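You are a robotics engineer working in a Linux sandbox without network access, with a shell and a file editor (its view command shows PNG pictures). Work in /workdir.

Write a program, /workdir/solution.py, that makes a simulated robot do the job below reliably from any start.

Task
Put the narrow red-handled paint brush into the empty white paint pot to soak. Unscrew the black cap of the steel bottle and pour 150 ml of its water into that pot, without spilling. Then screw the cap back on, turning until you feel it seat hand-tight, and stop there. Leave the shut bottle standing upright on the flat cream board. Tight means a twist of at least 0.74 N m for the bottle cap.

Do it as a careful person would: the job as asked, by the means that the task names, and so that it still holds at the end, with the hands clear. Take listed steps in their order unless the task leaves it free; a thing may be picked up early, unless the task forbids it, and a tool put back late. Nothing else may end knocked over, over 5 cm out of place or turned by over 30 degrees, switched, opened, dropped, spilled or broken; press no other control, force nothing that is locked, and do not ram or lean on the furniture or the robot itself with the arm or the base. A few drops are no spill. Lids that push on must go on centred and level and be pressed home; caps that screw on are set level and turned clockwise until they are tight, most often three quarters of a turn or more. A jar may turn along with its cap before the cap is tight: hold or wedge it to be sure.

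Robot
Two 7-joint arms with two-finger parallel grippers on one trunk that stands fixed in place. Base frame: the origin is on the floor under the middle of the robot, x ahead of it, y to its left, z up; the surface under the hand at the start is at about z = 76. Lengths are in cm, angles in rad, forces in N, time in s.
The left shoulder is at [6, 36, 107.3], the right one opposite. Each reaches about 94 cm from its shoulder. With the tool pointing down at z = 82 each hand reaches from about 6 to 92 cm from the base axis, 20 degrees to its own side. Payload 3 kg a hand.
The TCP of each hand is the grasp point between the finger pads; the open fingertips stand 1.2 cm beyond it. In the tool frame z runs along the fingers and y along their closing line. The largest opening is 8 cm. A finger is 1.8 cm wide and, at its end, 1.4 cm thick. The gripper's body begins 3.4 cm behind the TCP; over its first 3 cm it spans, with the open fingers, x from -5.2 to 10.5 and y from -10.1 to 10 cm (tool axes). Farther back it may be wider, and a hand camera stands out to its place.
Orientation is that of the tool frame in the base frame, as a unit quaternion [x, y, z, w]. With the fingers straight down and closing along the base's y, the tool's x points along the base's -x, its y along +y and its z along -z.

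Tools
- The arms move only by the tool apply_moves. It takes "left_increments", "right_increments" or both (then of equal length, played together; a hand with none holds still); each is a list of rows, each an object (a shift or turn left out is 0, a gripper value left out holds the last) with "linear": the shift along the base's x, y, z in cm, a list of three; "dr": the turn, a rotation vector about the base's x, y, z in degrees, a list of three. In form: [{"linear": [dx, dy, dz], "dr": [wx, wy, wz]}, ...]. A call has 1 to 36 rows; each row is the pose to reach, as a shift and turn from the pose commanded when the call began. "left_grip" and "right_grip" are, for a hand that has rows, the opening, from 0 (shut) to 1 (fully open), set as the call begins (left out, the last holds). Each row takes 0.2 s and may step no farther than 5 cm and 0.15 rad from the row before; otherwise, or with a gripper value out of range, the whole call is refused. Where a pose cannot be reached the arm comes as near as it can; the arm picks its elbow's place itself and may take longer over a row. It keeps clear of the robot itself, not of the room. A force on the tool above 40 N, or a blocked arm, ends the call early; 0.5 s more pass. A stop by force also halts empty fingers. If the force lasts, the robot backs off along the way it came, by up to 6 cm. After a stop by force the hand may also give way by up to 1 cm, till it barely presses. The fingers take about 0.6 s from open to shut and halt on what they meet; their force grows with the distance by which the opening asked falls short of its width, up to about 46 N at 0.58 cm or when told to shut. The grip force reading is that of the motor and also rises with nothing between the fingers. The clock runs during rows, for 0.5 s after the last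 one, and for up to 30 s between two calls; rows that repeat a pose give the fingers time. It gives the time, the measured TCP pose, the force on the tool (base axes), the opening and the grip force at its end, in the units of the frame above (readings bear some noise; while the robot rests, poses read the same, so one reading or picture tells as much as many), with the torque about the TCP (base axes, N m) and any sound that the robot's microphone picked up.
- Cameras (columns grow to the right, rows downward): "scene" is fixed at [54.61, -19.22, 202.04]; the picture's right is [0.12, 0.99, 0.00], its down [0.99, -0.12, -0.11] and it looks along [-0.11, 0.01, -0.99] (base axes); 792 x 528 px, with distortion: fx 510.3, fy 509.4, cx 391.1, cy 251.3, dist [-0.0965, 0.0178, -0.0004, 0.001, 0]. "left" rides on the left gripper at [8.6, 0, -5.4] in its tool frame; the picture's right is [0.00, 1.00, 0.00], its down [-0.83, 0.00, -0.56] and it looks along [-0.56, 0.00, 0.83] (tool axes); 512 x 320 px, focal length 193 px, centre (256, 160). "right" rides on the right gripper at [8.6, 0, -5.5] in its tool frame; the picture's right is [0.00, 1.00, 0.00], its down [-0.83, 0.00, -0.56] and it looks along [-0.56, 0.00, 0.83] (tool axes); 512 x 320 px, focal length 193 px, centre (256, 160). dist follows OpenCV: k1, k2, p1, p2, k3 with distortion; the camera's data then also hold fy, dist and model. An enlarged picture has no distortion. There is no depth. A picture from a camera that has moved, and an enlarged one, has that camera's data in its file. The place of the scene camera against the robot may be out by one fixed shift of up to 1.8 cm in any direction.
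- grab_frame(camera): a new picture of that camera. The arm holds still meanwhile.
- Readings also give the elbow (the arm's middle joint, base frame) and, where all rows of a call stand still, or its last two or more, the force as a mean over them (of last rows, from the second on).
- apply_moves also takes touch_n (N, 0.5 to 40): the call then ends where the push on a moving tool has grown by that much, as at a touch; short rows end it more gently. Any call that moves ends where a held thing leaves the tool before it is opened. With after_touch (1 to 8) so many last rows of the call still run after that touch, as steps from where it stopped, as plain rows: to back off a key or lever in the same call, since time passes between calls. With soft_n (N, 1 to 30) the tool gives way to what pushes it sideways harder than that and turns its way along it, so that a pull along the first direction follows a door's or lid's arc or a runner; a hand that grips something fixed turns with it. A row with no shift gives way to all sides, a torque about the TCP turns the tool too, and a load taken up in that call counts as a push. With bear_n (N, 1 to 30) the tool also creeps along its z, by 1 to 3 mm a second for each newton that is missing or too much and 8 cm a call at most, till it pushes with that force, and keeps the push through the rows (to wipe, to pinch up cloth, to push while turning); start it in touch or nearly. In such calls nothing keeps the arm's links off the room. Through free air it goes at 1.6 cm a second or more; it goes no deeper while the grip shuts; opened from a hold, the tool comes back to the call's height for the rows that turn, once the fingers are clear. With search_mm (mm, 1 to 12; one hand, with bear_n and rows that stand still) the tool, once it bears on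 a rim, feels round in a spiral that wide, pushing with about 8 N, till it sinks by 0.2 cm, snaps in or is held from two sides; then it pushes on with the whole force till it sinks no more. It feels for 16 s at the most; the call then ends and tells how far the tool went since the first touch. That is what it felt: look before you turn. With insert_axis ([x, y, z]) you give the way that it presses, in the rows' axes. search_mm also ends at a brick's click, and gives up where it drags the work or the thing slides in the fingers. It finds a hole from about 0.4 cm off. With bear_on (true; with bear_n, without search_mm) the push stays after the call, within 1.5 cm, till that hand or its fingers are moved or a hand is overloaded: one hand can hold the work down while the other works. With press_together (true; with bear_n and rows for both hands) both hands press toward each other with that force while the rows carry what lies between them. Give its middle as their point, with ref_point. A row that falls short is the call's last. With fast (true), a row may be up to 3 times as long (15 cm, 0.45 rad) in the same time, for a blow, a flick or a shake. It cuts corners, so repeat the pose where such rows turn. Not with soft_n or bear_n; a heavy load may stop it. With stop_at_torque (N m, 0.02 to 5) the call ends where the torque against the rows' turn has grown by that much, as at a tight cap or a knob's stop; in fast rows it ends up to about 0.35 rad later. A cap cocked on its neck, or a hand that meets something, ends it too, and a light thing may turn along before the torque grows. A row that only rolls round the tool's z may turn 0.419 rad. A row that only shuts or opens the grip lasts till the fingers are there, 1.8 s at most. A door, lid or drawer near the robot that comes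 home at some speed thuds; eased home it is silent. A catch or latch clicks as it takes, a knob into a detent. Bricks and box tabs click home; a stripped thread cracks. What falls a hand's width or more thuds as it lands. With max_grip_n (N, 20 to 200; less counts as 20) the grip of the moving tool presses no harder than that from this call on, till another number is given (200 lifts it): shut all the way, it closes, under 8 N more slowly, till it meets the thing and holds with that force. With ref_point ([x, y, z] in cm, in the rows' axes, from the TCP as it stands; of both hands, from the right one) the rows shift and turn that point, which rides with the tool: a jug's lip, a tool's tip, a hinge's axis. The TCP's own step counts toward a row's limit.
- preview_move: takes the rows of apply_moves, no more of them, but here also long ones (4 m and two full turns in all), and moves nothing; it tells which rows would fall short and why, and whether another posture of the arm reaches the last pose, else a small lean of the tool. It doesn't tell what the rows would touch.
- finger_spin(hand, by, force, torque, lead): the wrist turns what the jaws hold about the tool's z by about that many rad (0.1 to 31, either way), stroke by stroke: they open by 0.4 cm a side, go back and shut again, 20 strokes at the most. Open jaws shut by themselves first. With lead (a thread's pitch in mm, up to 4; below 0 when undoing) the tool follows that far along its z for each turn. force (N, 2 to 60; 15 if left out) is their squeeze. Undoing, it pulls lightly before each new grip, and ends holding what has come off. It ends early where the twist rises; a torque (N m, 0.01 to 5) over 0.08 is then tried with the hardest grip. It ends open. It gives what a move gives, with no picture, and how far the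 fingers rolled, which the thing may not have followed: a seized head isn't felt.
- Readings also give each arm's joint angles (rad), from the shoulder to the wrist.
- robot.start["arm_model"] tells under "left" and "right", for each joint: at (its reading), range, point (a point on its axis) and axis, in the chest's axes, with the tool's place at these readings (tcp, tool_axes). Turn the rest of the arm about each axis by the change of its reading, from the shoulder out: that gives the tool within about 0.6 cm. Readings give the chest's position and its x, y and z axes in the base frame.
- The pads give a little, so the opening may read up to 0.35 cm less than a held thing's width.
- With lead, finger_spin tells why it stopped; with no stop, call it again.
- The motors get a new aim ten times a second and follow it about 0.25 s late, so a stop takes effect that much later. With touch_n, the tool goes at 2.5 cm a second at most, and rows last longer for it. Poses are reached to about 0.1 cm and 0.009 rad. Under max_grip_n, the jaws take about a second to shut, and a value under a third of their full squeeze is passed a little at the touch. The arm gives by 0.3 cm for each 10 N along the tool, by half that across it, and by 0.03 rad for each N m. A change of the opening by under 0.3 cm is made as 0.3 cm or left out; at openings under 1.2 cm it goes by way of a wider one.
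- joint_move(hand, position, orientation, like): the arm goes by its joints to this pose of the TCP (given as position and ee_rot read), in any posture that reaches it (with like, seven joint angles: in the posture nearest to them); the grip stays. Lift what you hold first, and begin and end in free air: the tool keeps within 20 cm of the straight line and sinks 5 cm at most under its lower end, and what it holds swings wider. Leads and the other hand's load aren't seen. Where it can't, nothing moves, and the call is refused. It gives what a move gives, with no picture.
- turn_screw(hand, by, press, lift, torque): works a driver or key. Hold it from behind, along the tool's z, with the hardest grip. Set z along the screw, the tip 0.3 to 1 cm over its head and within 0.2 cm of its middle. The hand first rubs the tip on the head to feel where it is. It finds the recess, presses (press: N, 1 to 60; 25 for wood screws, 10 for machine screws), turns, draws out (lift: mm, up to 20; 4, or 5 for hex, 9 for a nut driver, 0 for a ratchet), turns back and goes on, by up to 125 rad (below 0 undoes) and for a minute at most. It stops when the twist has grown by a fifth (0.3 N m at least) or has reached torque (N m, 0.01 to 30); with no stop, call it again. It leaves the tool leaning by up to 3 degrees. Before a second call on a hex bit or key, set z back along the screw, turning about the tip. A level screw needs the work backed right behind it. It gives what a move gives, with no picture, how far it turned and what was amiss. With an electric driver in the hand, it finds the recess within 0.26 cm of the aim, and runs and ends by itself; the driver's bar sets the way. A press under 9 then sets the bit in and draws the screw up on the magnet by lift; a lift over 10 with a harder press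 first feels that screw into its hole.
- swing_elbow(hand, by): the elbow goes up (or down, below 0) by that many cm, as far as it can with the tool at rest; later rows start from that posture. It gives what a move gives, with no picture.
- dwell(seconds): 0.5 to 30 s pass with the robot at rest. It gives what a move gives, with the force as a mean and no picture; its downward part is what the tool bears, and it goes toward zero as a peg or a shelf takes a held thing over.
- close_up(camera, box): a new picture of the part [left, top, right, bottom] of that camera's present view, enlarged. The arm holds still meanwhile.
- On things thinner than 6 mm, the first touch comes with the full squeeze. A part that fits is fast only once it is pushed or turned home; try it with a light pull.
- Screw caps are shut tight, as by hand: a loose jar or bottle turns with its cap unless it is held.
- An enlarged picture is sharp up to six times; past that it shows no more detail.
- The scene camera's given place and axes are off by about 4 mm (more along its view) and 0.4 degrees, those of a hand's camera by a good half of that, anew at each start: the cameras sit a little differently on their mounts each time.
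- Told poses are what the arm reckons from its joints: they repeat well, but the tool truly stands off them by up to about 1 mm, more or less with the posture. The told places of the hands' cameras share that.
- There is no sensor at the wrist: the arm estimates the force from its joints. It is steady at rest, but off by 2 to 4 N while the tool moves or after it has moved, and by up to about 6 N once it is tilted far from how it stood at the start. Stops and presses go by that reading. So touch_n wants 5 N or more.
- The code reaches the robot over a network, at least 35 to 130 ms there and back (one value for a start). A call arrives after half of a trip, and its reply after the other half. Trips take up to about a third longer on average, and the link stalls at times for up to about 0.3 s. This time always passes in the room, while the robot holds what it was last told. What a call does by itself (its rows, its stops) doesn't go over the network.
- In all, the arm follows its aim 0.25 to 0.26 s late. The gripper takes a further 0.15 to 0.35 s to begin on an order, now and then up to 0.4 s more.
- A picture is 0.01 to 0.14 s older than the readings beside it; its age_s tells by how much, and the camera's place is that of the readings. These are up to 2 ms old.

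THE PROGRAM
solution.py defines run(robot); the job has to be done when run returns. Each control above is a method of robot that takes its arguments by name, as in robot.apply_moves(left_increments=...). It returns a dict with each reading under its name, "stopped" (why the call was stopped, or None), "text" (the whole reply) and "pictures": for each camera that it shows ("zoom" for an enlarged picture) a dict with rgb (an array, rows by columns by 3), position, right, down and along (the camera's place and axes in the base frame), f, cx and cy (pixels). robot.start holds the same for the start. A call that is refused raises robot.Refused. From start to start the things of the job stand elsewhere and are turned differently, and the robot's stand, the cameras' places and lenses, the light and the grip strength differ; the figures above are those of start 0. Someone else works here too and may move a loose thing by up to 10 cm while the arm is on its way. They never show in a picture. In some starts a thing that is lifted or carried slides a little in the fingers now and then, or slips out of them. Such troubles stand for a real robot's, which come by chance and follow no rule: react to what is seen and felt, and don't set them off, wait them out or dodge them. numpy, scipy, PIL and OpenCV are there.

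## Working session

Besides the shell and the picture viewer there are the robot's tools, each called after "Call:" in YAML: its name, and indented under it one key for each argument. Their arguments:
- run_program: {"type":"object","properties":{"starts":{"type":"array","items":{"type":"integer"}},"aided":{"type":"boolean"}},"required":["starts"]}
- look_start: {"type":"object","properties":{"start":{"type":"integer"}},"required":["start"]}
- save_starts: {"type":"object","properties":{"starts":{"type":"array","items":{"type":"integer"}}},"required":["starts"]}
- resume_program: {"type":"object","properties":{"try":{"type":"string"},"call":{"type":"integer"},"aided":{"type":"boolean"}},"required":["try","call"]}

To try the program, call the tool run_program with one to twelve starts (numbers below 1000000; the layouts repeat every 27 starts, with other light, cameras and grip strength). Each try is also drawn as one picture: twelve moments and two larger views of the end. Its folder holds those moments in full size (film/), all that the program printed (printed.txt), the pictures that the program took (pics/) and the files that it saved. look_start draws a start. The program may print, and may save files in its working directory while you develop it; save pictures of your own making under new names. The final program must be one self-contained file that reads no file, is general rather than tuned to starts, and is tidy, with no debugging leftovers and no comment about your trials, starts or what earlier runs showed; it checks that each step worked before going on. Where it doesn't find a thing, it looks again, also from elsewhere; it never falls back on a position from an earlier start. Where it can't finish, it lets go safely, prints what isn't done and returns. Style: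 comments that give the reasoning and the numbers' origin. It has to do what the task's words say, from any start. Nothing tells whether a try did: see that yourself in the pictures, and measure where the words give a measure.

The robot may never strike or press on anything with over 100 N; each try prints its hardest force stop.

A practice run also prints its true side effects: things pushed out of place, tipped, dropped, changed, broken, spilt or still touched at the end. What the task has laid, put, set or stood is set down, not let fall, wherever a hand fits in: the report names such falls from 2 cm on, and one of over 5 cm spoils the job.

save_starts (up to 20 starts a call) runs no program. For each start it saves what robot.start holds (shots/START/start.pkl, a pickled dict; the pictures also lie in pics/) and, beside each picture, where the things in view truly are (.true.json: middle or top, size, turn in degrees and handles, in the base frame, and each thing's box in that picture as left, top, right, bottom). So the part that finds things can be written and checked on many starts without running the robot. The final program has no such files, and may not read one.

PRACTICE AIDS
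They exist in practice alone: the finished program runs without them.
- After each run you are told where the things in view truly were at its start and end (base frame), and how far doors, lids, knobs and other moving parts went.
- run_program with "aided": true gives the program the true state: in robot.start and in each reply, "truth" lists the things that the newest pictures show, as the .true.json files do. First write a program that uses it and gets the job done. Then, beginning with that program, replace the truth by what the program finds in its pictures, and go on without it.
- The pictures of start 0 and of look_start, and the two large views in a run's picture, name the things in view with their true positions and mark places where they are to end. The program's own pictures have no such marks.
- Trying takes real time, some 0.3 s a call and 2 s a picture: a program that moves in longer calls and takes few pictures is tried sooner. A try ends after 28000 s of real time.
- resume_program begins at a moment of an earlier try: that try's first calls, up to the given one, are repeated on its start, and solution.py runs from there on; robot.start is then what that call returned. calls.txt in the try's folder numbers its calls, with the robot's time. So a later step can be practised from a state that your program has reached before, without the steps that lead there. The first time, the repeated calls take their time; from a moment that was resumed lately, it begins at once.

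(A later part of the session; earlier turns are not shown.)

```bash
cd /workdir; cat src/10_base.py src/20_arm.py src/30_view.py
```

```text
"""Put the red brush into the pot, pour 150 ml from the bottle, shut it and stand it on the board.

One hand holds the bottle from the side and pours by rolling its wrist. The other works the cap
from above and, during the pour, reads the water level in the pot with its camera. Every thing
is found in pictures and looked at again just before it is touched; every motion is first played
through on a model of the arms and the table. Lengths are in cm, angles in rad, forces in N.
"""
import contextlib
import itertools

import cv2
import numpy as np
from scipy import ndimage, optimize
from scipy.spatial.transform import Rotation

UP = np.array([0.0, 0.0, 1.0])
FLAT = np.array([1.0, 1.0, 0.0])
TABLE = 76.0

# Shapes of the things, measured in rectified close-ups. Heights count from a thing's foot.
BOARD_HALF = np.array([10.0, 14.0])
BOARD_TOP = 1.2
POT_HEIGHT, POT_RIM, POT_FOOT = 12.0, 6.72, 5.65     # outer radii at the rim and at the foot
POT_FLOOR, POT_FLOOR_RADIUS = 0.7, 5.4
BOTTLE_RADIUS, SHOULDER = 3.28, 17.5
NECK_RADIUS, NECK_FOOT, MOUTH, BORE = 2.08, 19.5, 23.8, 1.8
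BOTTLE_PROFILE = ([SHOULDER, 18.0, 18.5, 19.0, 19.5, 19.8],                  # heights, radii
                  [BOTTLE_RADIUS, 3.22, 3.09, 2.82, 2.3, NECK_RADIUS])
# The bottle is held from the side near its centre of mass, with the camera on top. The TCP stays
# 0.35 cm short of its axis, which leaves 0.5 cm between the bottle and the palm.
GRIP_HEIGHT, SHORT = 9.0, 0.35
CAP_RADIUS, CAP_FOOT, CAP_BAND, CAP_TOP = 2.5, 22.2, 24.3, 26.7
SPOUT_RADIUS, LUG_REACH = 0.76, 3.7                  # a thin loop stands out of the cap's band
CAP_GRIP = 23.8           # the TCP's height on the cap, which leaves 0.5 cm between spout and palm
# Along the brush, from its middle toward the bristles.
BRUSH_HALF, FERRULE, BRISTLES = 10.85, 1.8, 5.2
BRUSH_LEVEL = 0.75                                   # height of its axis as it lies
HANDLE_WIDTH = ([-10.85, -9.0, -7.0, -2.0, 0.0, 1.8], [0.55, 0.9, 1.0, 0.78, 1.1, 1.25])  # halves
CLUTTER = 13.5                                       # the tallest other things: paint tins, 13.1

# The planner's grid over the table.
CELL = 1.5
GRID = [np.arange(4, 128, CELL), np.arange(-96, 96, CELL), TABLE + np.arange(0, 60, CELL)]

# A hand's camera in the tool frame: its place and, as columns, its right, down and along.
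CAMERA_PLACE = np.array([8.6, 0.0, -5.4])
CAMERA_AXES = np.array([[0.0, -0.827, -0.562], [1.0, 0.0, 0.0], [0.0, -0.562, 0.827]])


class GiveUp(Exception):
    """A step cannot be done."""


# ---------------------------------------------------------------------------------- geometry

def norm(v):
    return np.linalg.norm(v, axis=-1)


def unit(v):
    v = np.asarray(v, float)
    return v / np.maximum(norm(v), 1e-9)[..., None]


def heading(angle):
    angle = np.asarray(angle, float)
    return np.stack([np.cos(angle), np.sin(angle), 0 * angle], -1)


def bearing(v):
    return np.arctan2(v[..., 1], v[..., 0])


def wrap(angle):
    return (angle + np.pi) % (2 * np.pi) - np.pi


def turn(axis, angle):
    return Rotation.from_rotvec(np.asarray(axis, float) * angle).as_matrix()


def turn_between(start, end):
    """The rotation vector, in the base frame, that takes one orientation to another."""
    return Rotation.from_matrix(end @ np.swapaxes(start, -1, -2)).as_rotvec()


def frame(z, x):
    """The orientation with this z axis and with its x axis as near to the given one as can be."""
    z = unit(z)
    x = unit(x - z * (z @ x))
    return np.column_stack([x, np.cross(z, x), z])


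def sideways(angle):
    """Tool level and pointing along a bearing, camera on top."""
    return frame(heading(angle), UP)


def downward(angle):
    """Tool straight down, its camera looking along a bearing."""
    return frame(-UP, -heading(angle))


def on_table(xy, height=0.0):
    return np.array([xy[0], xy[1], TABLE + height])


def circle(count):
    return heading(np.arange(count) * 2 * np.pi / count)


def mesh(*axes):
    return np.stack(np.meshgrid(*axes, indexing="ij"), -1).reshape(-1, len(axes))


def segment_distance(points, a, b):
    along = np.clip((points - a) @ (b - a) / ((b - a) @ (b - a)), 0, 1)
    return norm(points - a - along[..., None] * (b - a))


def cylinder_distance(points, centre, radius, top):
    """Signed distance from an upright cylinder that stands on the table."""
    out, above = norm((points - centre)[..., :2]) - radius, points[..., 2] - top
    inside = np.minimum(np.maximum(out, above), 0)
    return np.hypot(np.maximum(out, 0), np.maximum(above, 0)) + inside


def between(poses, step, swing):
    """Poses filled in along straight legs, at most step and swing apart; the first is left out."""
    filled = []
    for (p0, r0), (p1, r1) in zip(poses, poses[1:]):
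        spin = turn_between(r0, r1)
        count = int(np.ceil(max(norm(p1 - p0) / step, norm(spin) / swing, 1e-6)))
        filled += [(p0 + (p1 - p0) * t, turn(spin, t) @ r0) for t in np.arange(1, count + 1) / count]
    return filled


def camera_pose(eye, target, roll):
    """The tool pose that puts a hand's camera at eye, aimed at target, with the bottom of its
    picture toward the bearing roll."""
    along = unit(target - eye)
    right = unit(np.cross(heading(roll) - 0.3 * UP, along))
    tool = np.column_stack([right, np.cross(along, right), along]) @ CAMERA_AXES.T
    tool = Rotation.from_matrix(tool).as_matrix()
    return eye - tool @ CAMERA_PLACE, tool


# -------------------------------------------------------------------------------- kinematics

def box_shell(low, high, spacing=2.6):
    axes = [np.linspace(a, b, int(np.ceil((b - a) / spacing)) + 1) for a, b in zip(low, high)]
    points = mesh(*axes)
    return points[(np.isclose(points, low) | np.isclose(points, high)).any(1)]


# The gripper's body and its camera as points in the tool frame, from the robot's description.
GRIPPER = np.vstack([box_shell([-5.2, -10.2, -10.4], [3.4, 10.2, -3.4], 3.5),
                     box_shell([5.5, -2.0, -9.5], [10.6, 2.0, -3.4], 4.0)])


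class Arm:
    """Kinematics and bulk of one arm, for many postures at once."""

    def __init__(self, start, name):
        model = start["arm_model"][name]
        chest, axes = np.array(start["chest position"]), np.array(start["chest axes"])
        self.side = 1 if name == "left" else -1
        self.home = np.array(model["at"])
        self.low, self.high = np.array(model["range"]).T
        self.pivots = chest + np.array(model["point"]) @ axes
        self.axes = unit(np.array(model["axis"]) @ axes)
        self.tcp = chest + np.array(model["tcp"]) @ axes
        self.tool = Rotation.from_matrix((np.array(model["tool_axes"]) @ axes).T).as_matrix()
        self.skews = np.array([np.cross(np.eye(3), axis) for axis in self.axes])
        self.shoulder = self.pivots[0]
        self.links, self.centres, self.radii = map(np.array, zip(*self._balls()))

    def _balls(self):
        """(link, centre, radius) of balls that cover the links as the pictures show them."""
        shoulder, _, upper, elbow, wrist = self.pivots[:5]
        forearm = self.axes[4] * np.sign(self.axes[4] @ (elbow - wrist))
        inward = -self.side * self.axes[5]          # the forearm's thin half runs on this side
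        balls = [(1, shoulder + t * (upper - shoulder), 7.0) for t in (0.0, 0.35, 0.7)]
        balls += [(2, elbow + s * self.axes[3], 6.8) for s in (-5, 5)]
        balls += [(4, wrist + s * forearm, 6.0) for s in (22, 29, 36)]
        balls += [(4, wrist + s * forearm + 7.5 * inward, 5.0) for s in (0, 6, 12, 18)]
        balls += [(5, wrist, 5.5)]
        balls += [(6, self.tcp + self.tool @ [0, 0, z], 4.8) for z in (-13, -17, -21, -25)]
        balls += [(6, self.tcp + self.tool @ [4.2, y, -13], 3.3) for y in (-4.2, 4.2)]
        return balls

    def _chain(self, joints):
        angles = (joints - self.home)[:, :, None, None]
        steps = (np.eye(3) + np.sin(angles) * self.skews
                 + (1 - np.cos(angles)) * (self.skews @ self.skews))
        shifts = self.pivots - np.einsum("nkij,kj->nki", steps, self.pivots)
        for k in range(1, 7):
            shifts[:, k] = shifts[:, k - 1] + np.einsum("nij,nj->ni", steps[:, k - 1], shifts[:, k])
            steps[:, k] = steps[:, k - 1] @ steps[:, k]
        return steps, shifts

    def poses(self, joints):
        turns, shifts = self._chain(joints)
        return turns[:, 6] @ self.tcp + shifts[:, 6], turns[:, 6] @ self.tool

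    def balls(self, joints):
        turns, shifts = self._chain(joints)
        return np.einsum("nkij,kj->nki", turns[:, self.links], self.centres) + shifts[:, self.links]

    def solve(self, places, tools, joints, rounds):
        """Least joint motion toward the poses, which is how the arm picks its elbow's place too.
        Gives the joints and what is left of the error, with 30 cm weighing as much as 1 rad."""
        for left in range(rounds, -1, -1):
            turns, shifts = self._chain(joints)
            place = turns[:, 6] @ self.tcp + shifts[:, 6]
            error = np.hstack([(places - place) / 30, turn_between(turns[:, 6] @ self.tool, tools)])
            if not left:
                return joints, norm(error)
            pivots = np.einsum("nkij,kj->nki", turns, self.pivots) + shifts
            axes = np.einsum("nkij,kj->nki", turns, self.axes)
            rates = np.concatenate([np.cross(axes, place[:, None] - pivots) / 30, axes], 2)
            damped = np.swapaxes(rates, 1, 2) @ rates + 1e-3 * np.eye(6)
            step = (rates @ np.linalg.solve(damped, error[..., None]))[..., 0]
            step *= np.minimum(1, 0.45 / (np.abs(step).max(1, keepdims=True) + 1e-9))
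            joints = np.clip(joints + step, self.low, self.high)

    def slack(self, joints):
        """How far the nearest joint is from its stop. The elbow is straight at 0.47 rad, where
        the arm can neither reach on nor feel forces, so that counts as a stop too."""
        stops = np.minimum(joints - self.low, self.high - joints).min(-1)
        return np.minimum(stops, (joints[..., 3] - 0.47) / 2)


# ---------------------------------------------------------------------------------- pictures

def ramp(values, low, high):
    return np.clip((values - low) / (high - low), 0, 1)


def average(values, axis=None, least=0.0):
    """Mean of what is not nan, as if filled up with zeros to that share of all the values."""
    count = np.maximum(np.isfinite(values).sum(axis), least * np.size(values, axis))
    return np.nansum(values, axis) / np.maximum(count, 1e-9)


class View:
    """A picture together with the camera that took it."""

    def __init__(self, picture):
        self.rgb = np.asarray(picture["rgb"], np.float32)
        self.eye = np.array(picture["position"], float)
        self.axes = unit([picture["right"], picture["down"], picture["along"]])
        self.focal = np.array([picture["f"], picture.get("fy", picture["f"])], float)
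        self.centre = np.array([picture["cx"], picture["cy"]], float) - 0.5
        self.lens = picture.get("dist")
        self.size = np.array(self.rgb.shape[1::-1])
        self.hidden = np.zeros(self.rgb.shape[:2], np.uint8)     # pixels that show the robot
        self.doubt = 0.0                                         # how far the camera may be out

    def tones(self, blur):
        """Lightness, greenness and warmth as log ratios, so that a cast or a shadow only adds."""
        red, green, blue = np.moveaxis(np.log(cv2.GaussianBlur(self.rgb, (0, 0), blur) + 4), 2, 0)
        tones = np.dstack([(red + green + blue) / 3, green - (red + blue) / 2, red - blue])
        tones[self.hidden > 0] = np.nan
        return tones

    def cloth_tone(self):
        """The purple cloth is the least green of what covers much of the table, or None."""
        tones = self.sample(self.tones(1.0), mesh(np.arange(45, 95), np.arange(-40, 40), [TABLE]))
        tones = tones[np.isfinite(tones[:, 0])]
        if len(tones) < 300:
            return None
        return np.median(tones[tones[:, 1] < np.percentile(tones[:, 1], 45)], 0)

    def classify(self, cloth):
        """Grade each pixel against the cloth. Whatever is grey, white or cream is 0.08 to 0.13
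        greener than it, in light and in shadow; the red handle is 0.5 to 1 warmer."""
        self.light, self.green, self.warm = cv2.split(self.tones(1.0) - cloth.astype(np.float32))
        neutral = ramp(self.green, 0.02, 0.08)
        self.red = ramp(self.warm, 0.25, 0.5) * ramp(-self.green, -0.02, 0.06)
        self.solid = np.maximum.reduce([neutral, self.red, ramp(-self.warm, 0.3, 0.4)])
        self.pale = neutral * ramp(self.warm, -0.15, -0.05) * ramp(-self.warm, -0.55, -0.4)
        self.dark = ramp(-self.light, 0.3, 0.8)
        return self

    def project(self, points):
        """Column and row of each point; far outside the picture for those behind the camera."""
        local = (np.asarray(points, float) - self.eye) @ self.axes.T
        x, y = np.moveaxis(local[..., :2] / np.maximum(local[..., 2:], 1e-3), -1, 0)
        if self.lens is not None:
            k1, k2, p1, p2, k3 = self.lens
            r2 = np.minimum(x * x + y * y, 1.5)
            gain = 1 + r2 * (k1 + r2 * (k2 + r2 * k3))
            x, y = (x * gain + 2 * p1 * x * y + p2 * (r2 + 2 * x * x),
                    y * gain + 2 * p2 * x * y + p1 * (r2 + 2 * y * y))
        pixels = np.stack([x, y], -1) * self.focal + self.centre
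        return np.where(local[..., 2:] > 0.5, np.clip(pixels, -9e3, 9e3), -9e3)

    def read(self, image, pixels):
        """An image's values between its pixels; nan outside of it."""
        flat = pixels.reshape(-1, 2).astype(np.float32)
        padded = np.resize(flat, (len(flat) // 1024 + 1, 1024, 2))       # remap wants a block
        values = cv2.remap(image, padded, None, cv2.INTER_LINEAR,
                           borderMode=cv2.BORDER_CONSTANT, borderValue=(np.nan,) * 4)
        values = values.reshape(-1, *image.shape[2:])[:len(flat)]
        return values.reshape(pixels.shape[:-1] + image.shape[2:])

    def sample(self, image, points):
        return self.read(image, self.project(points))

    def scale(self, point):
        """Pixels to the cm at a point."""
        return self.focal[0] / max((point - self.eye) @ self.axes[2], 1.0)

    def hide(self, points):
        """Leave out the pixels of a convex body that is given by points on it."""
        pixels = self.project(points)
        pixels = pixels[pixels[:, 0] > -9e3]
        if len(pixels) >= 3:
            cv2.fillConvexPoly(self.hidden, cv2.convexHull(np.round(pixels).astype(np.int32)), 1)

    def hide_balls(self, centres, radii):
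        rays = unit(centres - self.eye)
        across = unit(np.cross(rays, self.axes[1]))
        for centre, radius, a, b in zip(centres, radii, across, np.cross(rays, across)):
            self.hide(centre + radius * circle(12)[:, :2] @ [a, b])

    def outline(self, body, count=90):
        """Points all round the silhouette of a convex body, and the way outward at each."""
        rays = (body - self.eye) @ self.axes.T
        flat = rays[:, :2] / np.maximum(rays[:, 2:], 0.5)
        ring = cv2.convexHull((flat * 1000).astype(np.float32), returnPoints=False)[:, 0]
        ring = np.append(ring, ring[0])
        lengths = np.cumsum([0, *norm(np.diff(unit(rays[ring]), axis=0))])
        at = (np.arange(count) + 0.5) / count * lengths[-1]
        points = np.column_stack([np.interp(at, lengths, c) for c in body[ring].T])
        edges = np.diff(body[ring], axis=0)[np.searchsorted(lengths, at) - 1]
        outward = unit(np.cross(edges, points - self.eye))
        return points, outward * np.sign(((points - body.mean(0)) * outward).sum(1))[:, None]


# The white side of an open finger, which faces the hand's camera from the plane x = 0.9 of the
# tool frame: straight pieces of its outline as (y, z) to (y, z), with the white on their left.
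FINGER_OUTLINE = np.array([[[4.90, 0.79], [4.85, -0.77]], [[5.50, 1.01], [5.00, 1.06]],
                           [[5.43, -0.77], [5.42, 0.78]], [[4.93, -0.81], [6.02, -2.42]],
                           [[6.80, -2.43], [5.75, -0.77]]])


def camera_error(view, place, tool):
    """How far a hand's camera truly is from its told place, in the tool frame.

    The mount differs by some mm from day to day. The open fingers are always in the picture and
    always at the same place, so the shift that lays their outline onto it is that error."""
    along = np.linspace(0.12, 0.88, 9)[:, None, None]
    starts, ends = FINGER_OUTLINE[:, 0], FINGER_OUTLINE[:, 1]
    middle = starts + along * (ends - starts)
    inward = 0.07 * unit(ends - starts)[:, ::-1] * [-1, 1]

    def both_fingers(points):
        points = np.insert(points.reshape(-1, 2), 0, 0.9, axis=1)
        return place + np.vstack([points, points * [1, -1, 1]]) @ tool.T

    inner, outer = both_fingers(middle + inward), both_fingers(middle - inward)
    grey = np.log(cv2.GaussianBlur(view.rgb.mean(2), (0, 0), 0.8) + 10)

    def contrast(errors):
        moved = (errors @ tool.T)[:, None]
        step = view.sample(grey, inner - moved) - view.sample(grey, outer - moved)
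        return np.nan_to_num(np.tanh(step)).mean(1)

    best = np.zeros(3)
    for span, count in ((0.9, 19), (0.1, 11)):
        errors = best + mesh(*[np.linspace(-span, span, count)] * 3)
        scores = contrast(errors)
        best = errors[scores.argmax()]
    return best, scores.max()
```

```bash
cd /workdir; cat src/40_find.py
```

```text
# ---------------------------------------------------------------------------- finding things
# A thing is found in two stages. A few probes, tried all over the table, name likely places.
# At each of these its silhouette is then fitted to the pictures: the score is the step in a
# colour class across that outline, 1 for a perfect fit.

def lathe(profile, sides=36):
    """Points on a body of revolution that is given as (radius, height) pairs."""
    return np.vstack([radius * circle(sides) + height * UP for radius, height in profile])


POT = lathe([(POT_FOOT, 0), (POT_RIM, POT_HEIGHT)])
BOTTLE = lathe([(BOTTLE_RADIUS, 0.2), (BOTTLE_RADIUS, SHOULDER), (NECK_RADIUS, NECK_FOOT)])
BOARD = mesh(*[[-half, half] for half in BOARD_HALF], [0, BOARD_TOP])


def laid(points, poses):
    """A thing's own points for each of its poses (x, y, bearing) on the table."""
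    poses = np.asarray(poses, float)[..., None, :]
    return (poses * FLAT + points[:, :1] * heading(poses[..., 2])
            + points[:, 1:2] * heading(poses[..., 2] + np.pi / 2) + (TABLE + points[:, 2:]) * UP)


def probe(view, channel, points, poses):
    return average(view.sample(channel, laid(np.array(points, float), poses)), -1, least=0.5)


def peaks(poses, scores, count, apart=4.0):
    found, scores = [], scores.copy()
    for _ in range(min(count, len(scores))):
        found.append(poses[scores.argmax()])
        scores[norm((poses - found[-1])[:, :2]) < apart] = -9
    return found


def climb(score, start, spans, rounds=4):
    """Grid search that narrows round its best. The score is also told the grid's step."""
    best, spans = np.array(start, float), np.array(spans, float)
    for _ in range(rounds):
        trials = best + mesh(*[np.linspace(-span, span, 7 if span else 1) for span in spans])
        values = score(trials, spans[0] / 3)
        best, spans = trials[values.argmax()], spans / 2.5
    return best, values.max()


def step_across(view, channel, points, outward, gap):
    """By how much a channel drops across an outline; nan where that is out of sight."""
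    gap = max(gap, 3.0 / view.scale(points.reshape(-1, 3).mean(0)))       # 3 px of blur
    return sum(view.sample(channel, points - reach * outward)
               - view.sample(channel, points + reach * outward) for reach in (gap, gap / 2)) / 2


def fit_body(view, channel, body, pose, span, swing=0.0, hidden=None):
    """Pose (x, y, bearing) and score of a convex thing near a pose, from one picture."""
    for spans in ([span, span, swing], [span / 8, span / 8, swing / 8]):
        points, outward = view.outline(laid(body, pose))
        if hidden is not None:
            keep = ~hidden(points)
            points, outward = points[keep], outward[keep]
        if len(points) < 10:
            return pose, 0.0
        own = (points - on_table(pose)) @ turn(UP, pose[2])

        def score(poses, gap):
            return average(step_across(view, channel, laid(own, poses), outward, gap), -1, least=0.6)

        pose, value = climb(score, pose, spans, 3)
    return pose, value


def fit_pot(view, pose, span, _):
    return fit_body(view, view.pale, POT, pose, span)


def fit_board(view, pose, span, _):
    return fit_body(view, view.pale, BOARD, pose, span, swing=0.2)


def fit_bottle(view, pose, span, edge):
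    """The body's outline is left out where the neck rises out of it, and where it has the pale
    floor behind it, past the table's edge. Half of the score goes to the black cap."""
    def no_cloth_behind(points):
        rays = unit(points - view.eye)
        neck = on_table(pose) + np.linspace(NECK_FOOT, CAP_BAND, 5)[:, None] * UP - view.eye
        lands = view.eye[0] + rays[:, 0] * (view.eye[2] - TABLE) / np.maximum(-rays[:, 2], 0.01)
        return (norm(np.cross(rays[:, None], neck)).min(1) < CAP_RADIUS + 0.4) | (lands < edge)

    pose, score = fit_body(view, view.solid, BOTTLE, pose, span, hidden=no_cloth_behind)
    cap = view.sample(view.dark, laid(lathe([(1.6, CAP_FOOT + 1), (0.9, CAP_BAND)], 8), pose))
    return pose, score * (0.5 + 0.5 * np.nan_to_num(cap, nan=0.6).mean())


def brush_outline(end_level):
    """Points and outward ways on the red handle's outline, then on that of the grey head."""
    along = np.linspace(-9.5, 1.2, 10)
    sides = [([s, side * np.interp(s, *HANDLE_WIDTH), BRUSH_LEVEL], [0, side, 0])
             for s in along for side in (-1, 1)]
    ends = [([-BRUSH_HALF, t / 3, end_level], [-1, 0, 0]) for t in (-0.6, 0, 0.6)]
    ends += [([FERRULE, t, 1.3], [1, 0, 0]) for t in (-0.6, -0.2, 0.2, 0.6)]
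    head = [([s, side * 1.28, BRUSH_LEVEL], [0, side, 0]) for s in (3, 5, 7, 9) for side in (-1, 1)]
    return [np.swapaxes(part, 0, 1) for part in (np.array(sides + ends), np.array(head))]


def fit_brush(view, pose, span, _):
    end_on = (on_table(pose) - view.eye) @ heading(pose[2]) > BRUSH_HALF
    outline = brush_outline(0.2 if end_on else 1.2)      # the end's lower or its upper edge shows

    def score(poses, gap):
        gap = max(gap, 0.55)             # from close by, the outline is no truer than this
        steps = [step_across(view, channel, laid(points, poses), outward @ turn(UP, -pose[2]), gap)
                 for channel, (points, outward) in zip((view.red, view.solid), outline)]
        return average(np.concatenate(steps, -1), -1, least=0.8)

    return climb(score, pose, [span, span, 0.08 * span], 5)


def facing(view, places):
    """Poses at these places whose own x points away from the camera."""
    return places * FLAT + bearing(places - view.eye)[:, None] * UP


def guess_pot(views, places):
    """Cast onto the table, foot and rim are circles; the outline runs on whichever reaches farther."""
    ways, scores = circle(10), 0
    for view in views:
        spread = (view.eye[2] - TABLE) / (view.eye[2] - TABLE - POT_HEIGHT)
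        lean = ((spread - 1) * (places - view.eye) * FLAT)[:, None]
        rim = (lean * ways).sum(2, keepdims=True) + spread * POT_RIM > POT_FOOT
        outline = places[:, None] + np.where(rim, lean + spread * POT_RIM * ways, POT_FOOT * ways)
        scores += average(view.sample(view.pale, outline - 1.5 * ways)
                          - view.sample(view.pale, outline + 1.5 * ways), 1, least=0.5)
    return peaks(places * FLAT, scores, 5)


def guess_bottle(views, places):
    inside = [[0, 0, z] for z in (1, 5, 9, 13, 17)]
    outside = [[0, y, z] for y in (-5.2, 5.2) for z in (5, 11, 17)]
    scores = sum(probe(view, view.solid, inside, places * FLAT)
                 - probe(view, view.solid, outside, facing(view, places))
                 + 0.5 * probe(view, view.dark, [[0, 0, CAP_BAND]], places * FLAT) for view in views)
    return peaks(places * FLAT, scores, 6)


def guess_board(views, places):
    inside = mesh([-8, 0, 8], [-12, -4, 4, 12], [BOARD_TOP])
    outside = np.vstack([mesh([-12.5, 12.5], [-10, 0, 10], [0.5]), mesh([-6, 6], [-16.5, 16.5], [0.5])])
    places = places[::3]
    places = places[sum(np.nan_to_num(view.sample(view.pale, places)) for view in views) > 0.5]
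    poses = (places[:, None] * FLAT + np.outer(np.arange(12) * np.pi / 12, UP)).reshape(-1, 3)
    scores = sum(probe(view, view.pale, inside, poses) - probe(view, view.pale, outside, poses)
                 for view in views)
    return peaks(poses, scores, 4, apart=10)


def guess_brush(views, places):
    """Red for 12 cm and no wider than 2.5 cm, which tells it from a pencil or a printed logo."""
    handle = mesh(np.linspace(-9, 1, 6), [-0.4, 0.4], [BRUSH_LEVEL])
    beside = np.vstack([mesh([-8, -4, 0], [-2.3, 2.3], [BRUSH_LEVEL]), mesh([-13, 4], [0], [1])])
    head = mesh([3.5, 6.5, 9], [0], [1])
    places = (places[:, None] + mesh([0, 0.5], [0, 0.5], [BRUSH_LEVEL])).reshape(-1, 3)
    places = places[sum(np.nan_to_num(view.sample(view.red, places)) for view in views) > 0.6]
    angles = np.arange(48) * np.pi / 24
    poses = (places[:, None] * FLAT + 4.5 * heading(angles) + angles[:, None] * UP).reshape(-1, 3)
    scores = sum(probe(view, view.red, handle, poses) - probe(view, view.red, beside, poses)
                 + 0.4 * probe(view, view.solid - view.red, head, poses) for view in views)
    return peaks(poses, scores, 5, apart=2.5)


FINDERS = {"pot": (guess_pot, fit_pot), "bottle": (guess_bottle, fit_bottle),
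           "board": (guess_board, fit_board), "brush": (guess_brush, fit_brush)}


def shift_of(thing, old, new):
    """How far a thing's points lie apart in two poses, roughly. The board has no front or back."""
    swing = {"brush": 8 * wrap(new[2] - old[2]), "board": 4 * wrap(2 * (new[2] - old[2]))}
    return norm((new - old)[:2]) + abs(swing.get(thing, 0))


def find(thing, views, edge, near=None):
    """The best pose (x, y, bearing) of a thing and its score, near where it was or anywhere on
    the table, which begins at x = edge."""
    guess, fit = FINDERS[thing]
    places = mesh(np.arange(edge + 2, 115.0), np.arange(-90, 76.0), [TABLE])
    if near is not None:
        places = places[norm((places - near)[:, :2]) < 21]
    best = near, 0.0
    for pose in guess(views, places) + ([] if near is None else [near]):
        poses, scores = map(np.array, zip(*[fit(view, pose, 1.2 + view.doubt, edge) for view in views]))
        errors = [view.doubt + 0.006 * norm(view.eye - on_table(pose)) for view in views]
        weights = np.maximum(scores, 1e-3) ** 4 / np.square(errors)
        pose = weights @ poses / weights.sum()
        # A picture may well have the thing hidden, so the poorest ones count for little.
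        score = 0.7 * scores.max() + 0.3 * np.sort(scores)[-2:].min()
        if near is not None and shift_of(thing, near, pose) > 2.5:
            score -= 0.08                    # a half-hidden thing fits in other ways too
        if score > best[1] and pose[0] > edge + 1:
            best = pose, score
    return best


def find_leaning_brush(views, pot):
    """Tip and end of the brush as it stands on the pot's floor and leans on its rim, and how
    red its handle then is. Put in upside down, it would show no red above the rim."""
    def ends(trials):
        side, askew, out = trials.T              # it only rests with its tip on the far side
        tip = pot - out[:, None] * heading(side + askew) + (POT_FLOOR + 0.4) * UP
        rest = pot + (POT_RIM - 0.8) * heading(side) + (POT_HEIGHT + 0.4) * UP
        return tip, tip + 2 * BRUSH_HALF * unit(rest - tip)

    def score(trials, _):
        tip, end = ends(trials)
        points = end[:, None] + np.linspace(0.6, 9, 8)[:, None] * unit(tip - end)[:, None]
        values = []
        for view in views:
            beside = 1.7 * unit(np.cross(end - tip, end - view.eye))[:, None]
            around = [points + beside, points - beside, (end + unit(end - tip))[:, None]]
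            values.append(average(view.sample(view.red, points), 1, least=0.5)
                          - average(view.sample(view.red, np.hstack(around)), 1))
        return 0.8 * np.sort(values, 0)[-2:].mean(0) + 0.2 * np.min(values, 0)

    trials = mesh(np.arange(0, 2 * np.pi, 0.04), np.linspace(-0.9, 0.9, 7), [1.5, 3.0, 4.5])
    scores = score(trials, 0) - 0.05 * np.abs(trials[:, 1])
    return np.array(ends(trials))[:, scores.argmax()], scores.max()


def snap(view, points, outward, motions, reach):
    """How much of each small motion lays an outline onto the sharpest edges within reach of it,
    and the share of its points that then lie within 0.6 mm of theirs."""
    offsets = np.linspace(-reach, reach, 81)
    green = cv2.GaussianBlur(view.rgb[..., 1], (0, 0), 0.7)
    profiles = view.sample(green, points[:, None] + offsets[:, None] * outward[:, None])
    seen = np.isfinite(profiles).all(1)
    if seen.sum() < 3 * len(motions):
        return np.zeros(len(motions)), 0.0
    slopes = ndimage.gaussian_filter1d(profiles[seen], 2, axis=1, order=1, mode="nearest")
    found = offsets[np.abs(slopes).argmax(1)]
    rates = np.column_stack([(motion * outward).sum(1) for motion in motions])[seen]
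    fit = optimize.least_squares(lambda amounts: rates @ amounts - found, np.zeros(len(motions)),
                                 loss="cauchy", f_scale=0.04)
    return fit.x, (np.abs(fit.fun) < 0.06).sum() / len(points)


def refine_pot(view, foot):
    """The pot's foot as this camera sees it, to a fraction of a mm, and the fit's score. The rim
    is free to shift on its own, which takes up the error of the camera's axes."""
    lean = np.zeros(3)
    for reach in (0.7, 0.4, 0.25):
        points, outward = view.outline(foot + POT + POT[:, 2:] / POT_HEIGHT * lean)
        high = (points - foot)[:, 2:] / POT_HEIGHT
        amounts, score = snap(view, points, outward, [*np.eye(3), high * [1, 0, 0], high * [0, 1, 0]], reach)
        foot, lean = foot + amounts[:3], lean + [*amounts[3:], 0]
    return foot, score


CAP = lathe([(CAP_RADIUS, CAP_FOOT), (CAP_RADIUS, CAP_BAND), (SPOUT_RADIUS, CAP_TOP)])


def refine_cap(view, foot):
    """The foot of the bottle whose cap this camera sees, and the fit's score."""
    for reach in (0.7, 0.4, 0.2):
        amounts, score = snap(view, *view.outline(foot + CAP), np.eye(3)[:2], reach)
        foot = foot + [*amounts, 0]
    return foot, score


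def find_mouth(view, near):
    """The middle of the open mouth, a bright ring round a dark hole, and the fit's score."""
    light, ways = view.tones(1.5)[..., 0].copy(), circle(48)
    places = near + mesh(*[np.arange(-1.5, 1.55, 0.1)] * 2, [0])
    ring, hole = (view.sample(light, places[:, None] + radius * ways) for radius in (BORE + 0.12, BORE - 0.2))
    place = places[average(np.tanh(ring - hole), 1, least=0.7).argmax()]
    for _ in range(2):
        outward = unit(np.cross(np.cross(UP, ways), place + BORE * ways - view.eye))
        amounts, share = snap(view, place + BORE * ways, outward, np.eye(3), 0.15)
        place = place + amounts
    return place, share


def cap_skin():
    """Points on that side of a well gripped cap which faces the hand's camera, in the tool frame.
    They reach a little past its lower edge, and leave out the middle, where the lug may be."""
    heights, angles = np.linspace(CAP_FOOT - 0.3, CAP_TOP, 40), np.linspace(0.2, 1.4, 30)
    radii = np.interp(heights, [CAP_BAND, 25.3, CAP_TOP], [CAP_RADIUS, 1.5, SPOUT_RADIUS])
    ways = heading(np.concatenate([-angles, angles]))
    return (radii[:, None, None] * ways + (CAP_GRIP - heights)[:, None, None] * UP).reshape(-1, 3)


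def cap_slide(before, after):
    """The shift and the turn, in the tool frame, by which the cap has slid between two pictures,
    and how well its ribs and edges then match. It can only slide in the plane of the pads."""
    def texture(seen, blur):
        view, place, tool = seen
        grey, blur = np.log(view.rgb.mean(2) + 6), blur * view.focal[0] / 193
        image = np.tanh(4 * (cv2.GaussianBlur(grey, (0, 0), blur) - cv2.GaussianBlur(grey, (0, 0), 2.5 * blur)))
        return lambda points: view.sample(image, place + points @ tool.T)

    best, skin = np.zeros(3), cap_skin()
    for blur, spans in ((2.5, [1.8, 1.2, 0]), (1.3, [0.45, 0.45, 0.12]), (0.7, [0.15, 0.15, 0.06])):
        old, sample = texture(before, blur)(skin), texture(after, blur)

        def score(trials, _):
            turned = skin @ Rotation.from_rotvec(trials[:, 2:] * [0, -1, 0]).as_matrix()
            new = sample(turned + np.insert(trials[:, :2], 1, 0, axis=1)[:, None])
            return average(old * new, 1) / np.sqrt(average(old ** 2) * average(new ** 2, 1) + 1e-9)

        best, match = climb(score, best, spans, 3)
    return np.insert(best[:2], 1, 0), turn([0, 1, 0], best[2]), match


def sharp_edges(view, axis):
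    """Near 1 where the picture steps sharply along an axis, however faintly. That is how the
    steel bottle's outline shows against the room, unlike the soft edges of its highlights."""
    colours = np.log(cv2.GaussianBlur(view.rgb, (0, 0), 1.1) + 10)
    slopes = np.abs(np.gradient(colours, axis=axis)).max(2)
    around = cv2.GaussianBlur(slopes, (0, 0), 3.0)
    return cv2.GaussianBlur(np.clip((slopes - around) / (0.6 * around + 0.003), 0, 1), (0, 0), 0.8)


def bottle_sides(eye, centres, heights, up):
    """Both sides of the outline of trial bottles, each given by points on its axis and by their
    heights over its foot: the points at which the camera's rays graze the bottle's circles."""
    low, radii, high = (np.interp(heights + step, *BOTTLE_PROFILE)[..., None] for step in (-0.2, 0, 0.2))
    above = ((eye - centres) @ up)[..., None]
    level = eye - centres - above * up
    cosine = np.clip((radii + (high - low) / 0.4 * above) / norm(level)[..., None], -1, 1)
    front, side = radii * cosine * unit(level), radii * np.sqrt(1 - cosine ** 2) * np.cross(up, unit(level))
    return np.hstack([centres + front - side, centres + front + side])


def bottle_ahead(view, foot):
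    """The foot of the bottle that the open hand is about to take, and the fit's score."""
    upright, level = sharp_edges(view, 1), sharp_edges(view, 0)
    ahead, heights = unit((foot - view.eye) * FLAT), np.linspace(0.5, 21.5, 43)
    rim = 3.1 * heading(bearing(ahead) + np.linspace(2.3, 4.0, 14)) + 0.1 * UP       # of its foot
    ways = np.array([ahead, np.cross(UP, ahead)]) * norm((foot - view.eye) * FLAT) / view.focal[0]
    for steps in ((np.arange(-30, 31, 2), np.arange(-36, 37)), (np.arange(-3, 4), np.arange(-2, 3) / 2)):
        feet = (foot + mesh(*steps) @ ways)[:, None]                  # across, the steps are pixels
        sides = view.sample(upright, bottle_sides(view.eye, feet + heights[:, None] * UP, heights, UP))
        parts = [average(part, 1) for part in (*np.hsplit(sides, 2), view.sample(level, feet + rim))]
        scores = np.prod(parts, 0) ** (1 / 3)
        foot = feet[scores.argmax(), 0]
    return foot, scores.max()


def bottle_sag(view, place, tool, least):
    """How far the held bottle has slid down in the fingers, and the fit's score. Well gripped,
    it has its shoulder just above the picture of the hand's camera; sliding, it brings it in."""
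    trials = mesh(np.arange(least, 8.6, 0.25), np.arange(-0.3, 1.4, 0.1), [-0.1, 0, 0.1], np.linspace(-0.06, 0.06, 5))
    sag, depth, aside, lean = trials.T[..., None]
    ups = 2.0 + np.linspace(0, 1, 40) * np.minimum(6.6, MOUTH - GRIP_HEIGHT - sag - 2.3)
    centres = np.stack(np.broadcast_arrays(ups, aside, depth + lean * (ups - 5)), -1)
    sides = bottle_sides(view.eye, place + centres @ tool.T, GRIP_HEIGHT + ups + sag, tool[:, 0])
    # So near, the outline is faint and the highlights are wide: any trace of an edge counts.
    slopes = np.gradient(np.log(cv2.GaussianBlur(view.rgb, (0, 0), 1.0) + 10), axis=1)
    sharp = np.abs(slopes - cv2.GaussianBlur(slopes, (0, 0), 2.2)).max(2)
    scores = average(view.sample(cv2.GaussianBlur(np.tanh(100 * sharp), (0, 0), 1.2), sides), 1)
    best = (scores - 0.004 * sag[:, 0]).argmax()
    return sag[best, 0], scores[best]


LUG_BEARINGS = np.arange(72) * np.pi / 36


def lug_contrast(view, foot):
    """For each bearing, by how much a thin bar there is darker than both its sides."""
    ways, across = heading(LUG_BEARINGS)[:, None], heading(LUG_BEARINGS + np.pi / 2)[:, None]
    bar = foot + ways * np.linspace(CAP_RADIUS + 0.6, LUG_REACH - 0.1, 6)[:, None] + (CAP_FOOT + 1) * UP
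    light = view.tones(1.0)[..., 0].copy()
    beside = np.minimum(*[average(view.sample(light, bar + side * across), 1) for side in (-0.9, 0.9)])
    return beside - average(view.sample(light, bar), 1)


def table_edges(views):
    """The least and the greatest x at which most of what can be seen is cloth."""
    xs = np.arange(10, 128.0)
    points = mesh(xs, np.arange(-40, 40.0), [TABLE])
    solid = np.fmin.reduce([view.sample(np.maximum(view.solid, view.dark), points) for view in views])
    cloth = average(1 - solid.reshape(len(xs), -1), 1, least=0.15)
    return xs[np.argmax(cloth > 0.65)], xs[-1 - np.argmax(cloth[::-1] > 0.3)]


def clutter_heights(views, flat, tall):
    """How high anything can be on each cell of the planner's grid. A point is empty if some
    camera sees cloth behind it, or one of the flat outlines given. Nothing floats, so a cell is
    empty if two cameras see its cloth, or one while the robot or the tall things hide it from the rest."""
    levels = GRID[2][GRID[2] <= TABLE + CLUTTER]
    points = mesh(GRID[0], GRID[1], levels + 0.3).reshape(len(GRID[0]), len(GRID[1]), -1, 3)
    votes = doubts = 0
    for view in views:
        # Paint spots on the cloth are dropped, gaps in the tin's dark print are closed.
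        solid = (np.nan_to_num(np.fmax(view.solid, view.dark), nan=1) > 0.5).astype(np.uint8)
        solid = cv2.morphologyEx(solid, cv2.MORPH_CLOSE, np.ones((3, 3)))
        for body in flat:
            cv2.fillConvexPoly(solid, cv2.convexHull(np.round(view.project(body)).astype(np.int32)), 0)
        solid = cv2.morphologyEx(solid | view.hidden, cv2.MORPH_OPEN, np.ones((5, 5)))
        votes += view.sample(solid.astype(np.float32), points) < 0.5
        for body in tall:
            view.hide(body)
        doubts += view.sample(np.float32(solid > view.hidden), points[:, :, 0]) > 0.5
    heights = ((votes == 0) * (levels - TABLE + CELL)).max(2).clip(0, CLUTTER)
    return np.where(votes[..., 0] >= np.where(doubts, 2, 1), 0, heights)
```

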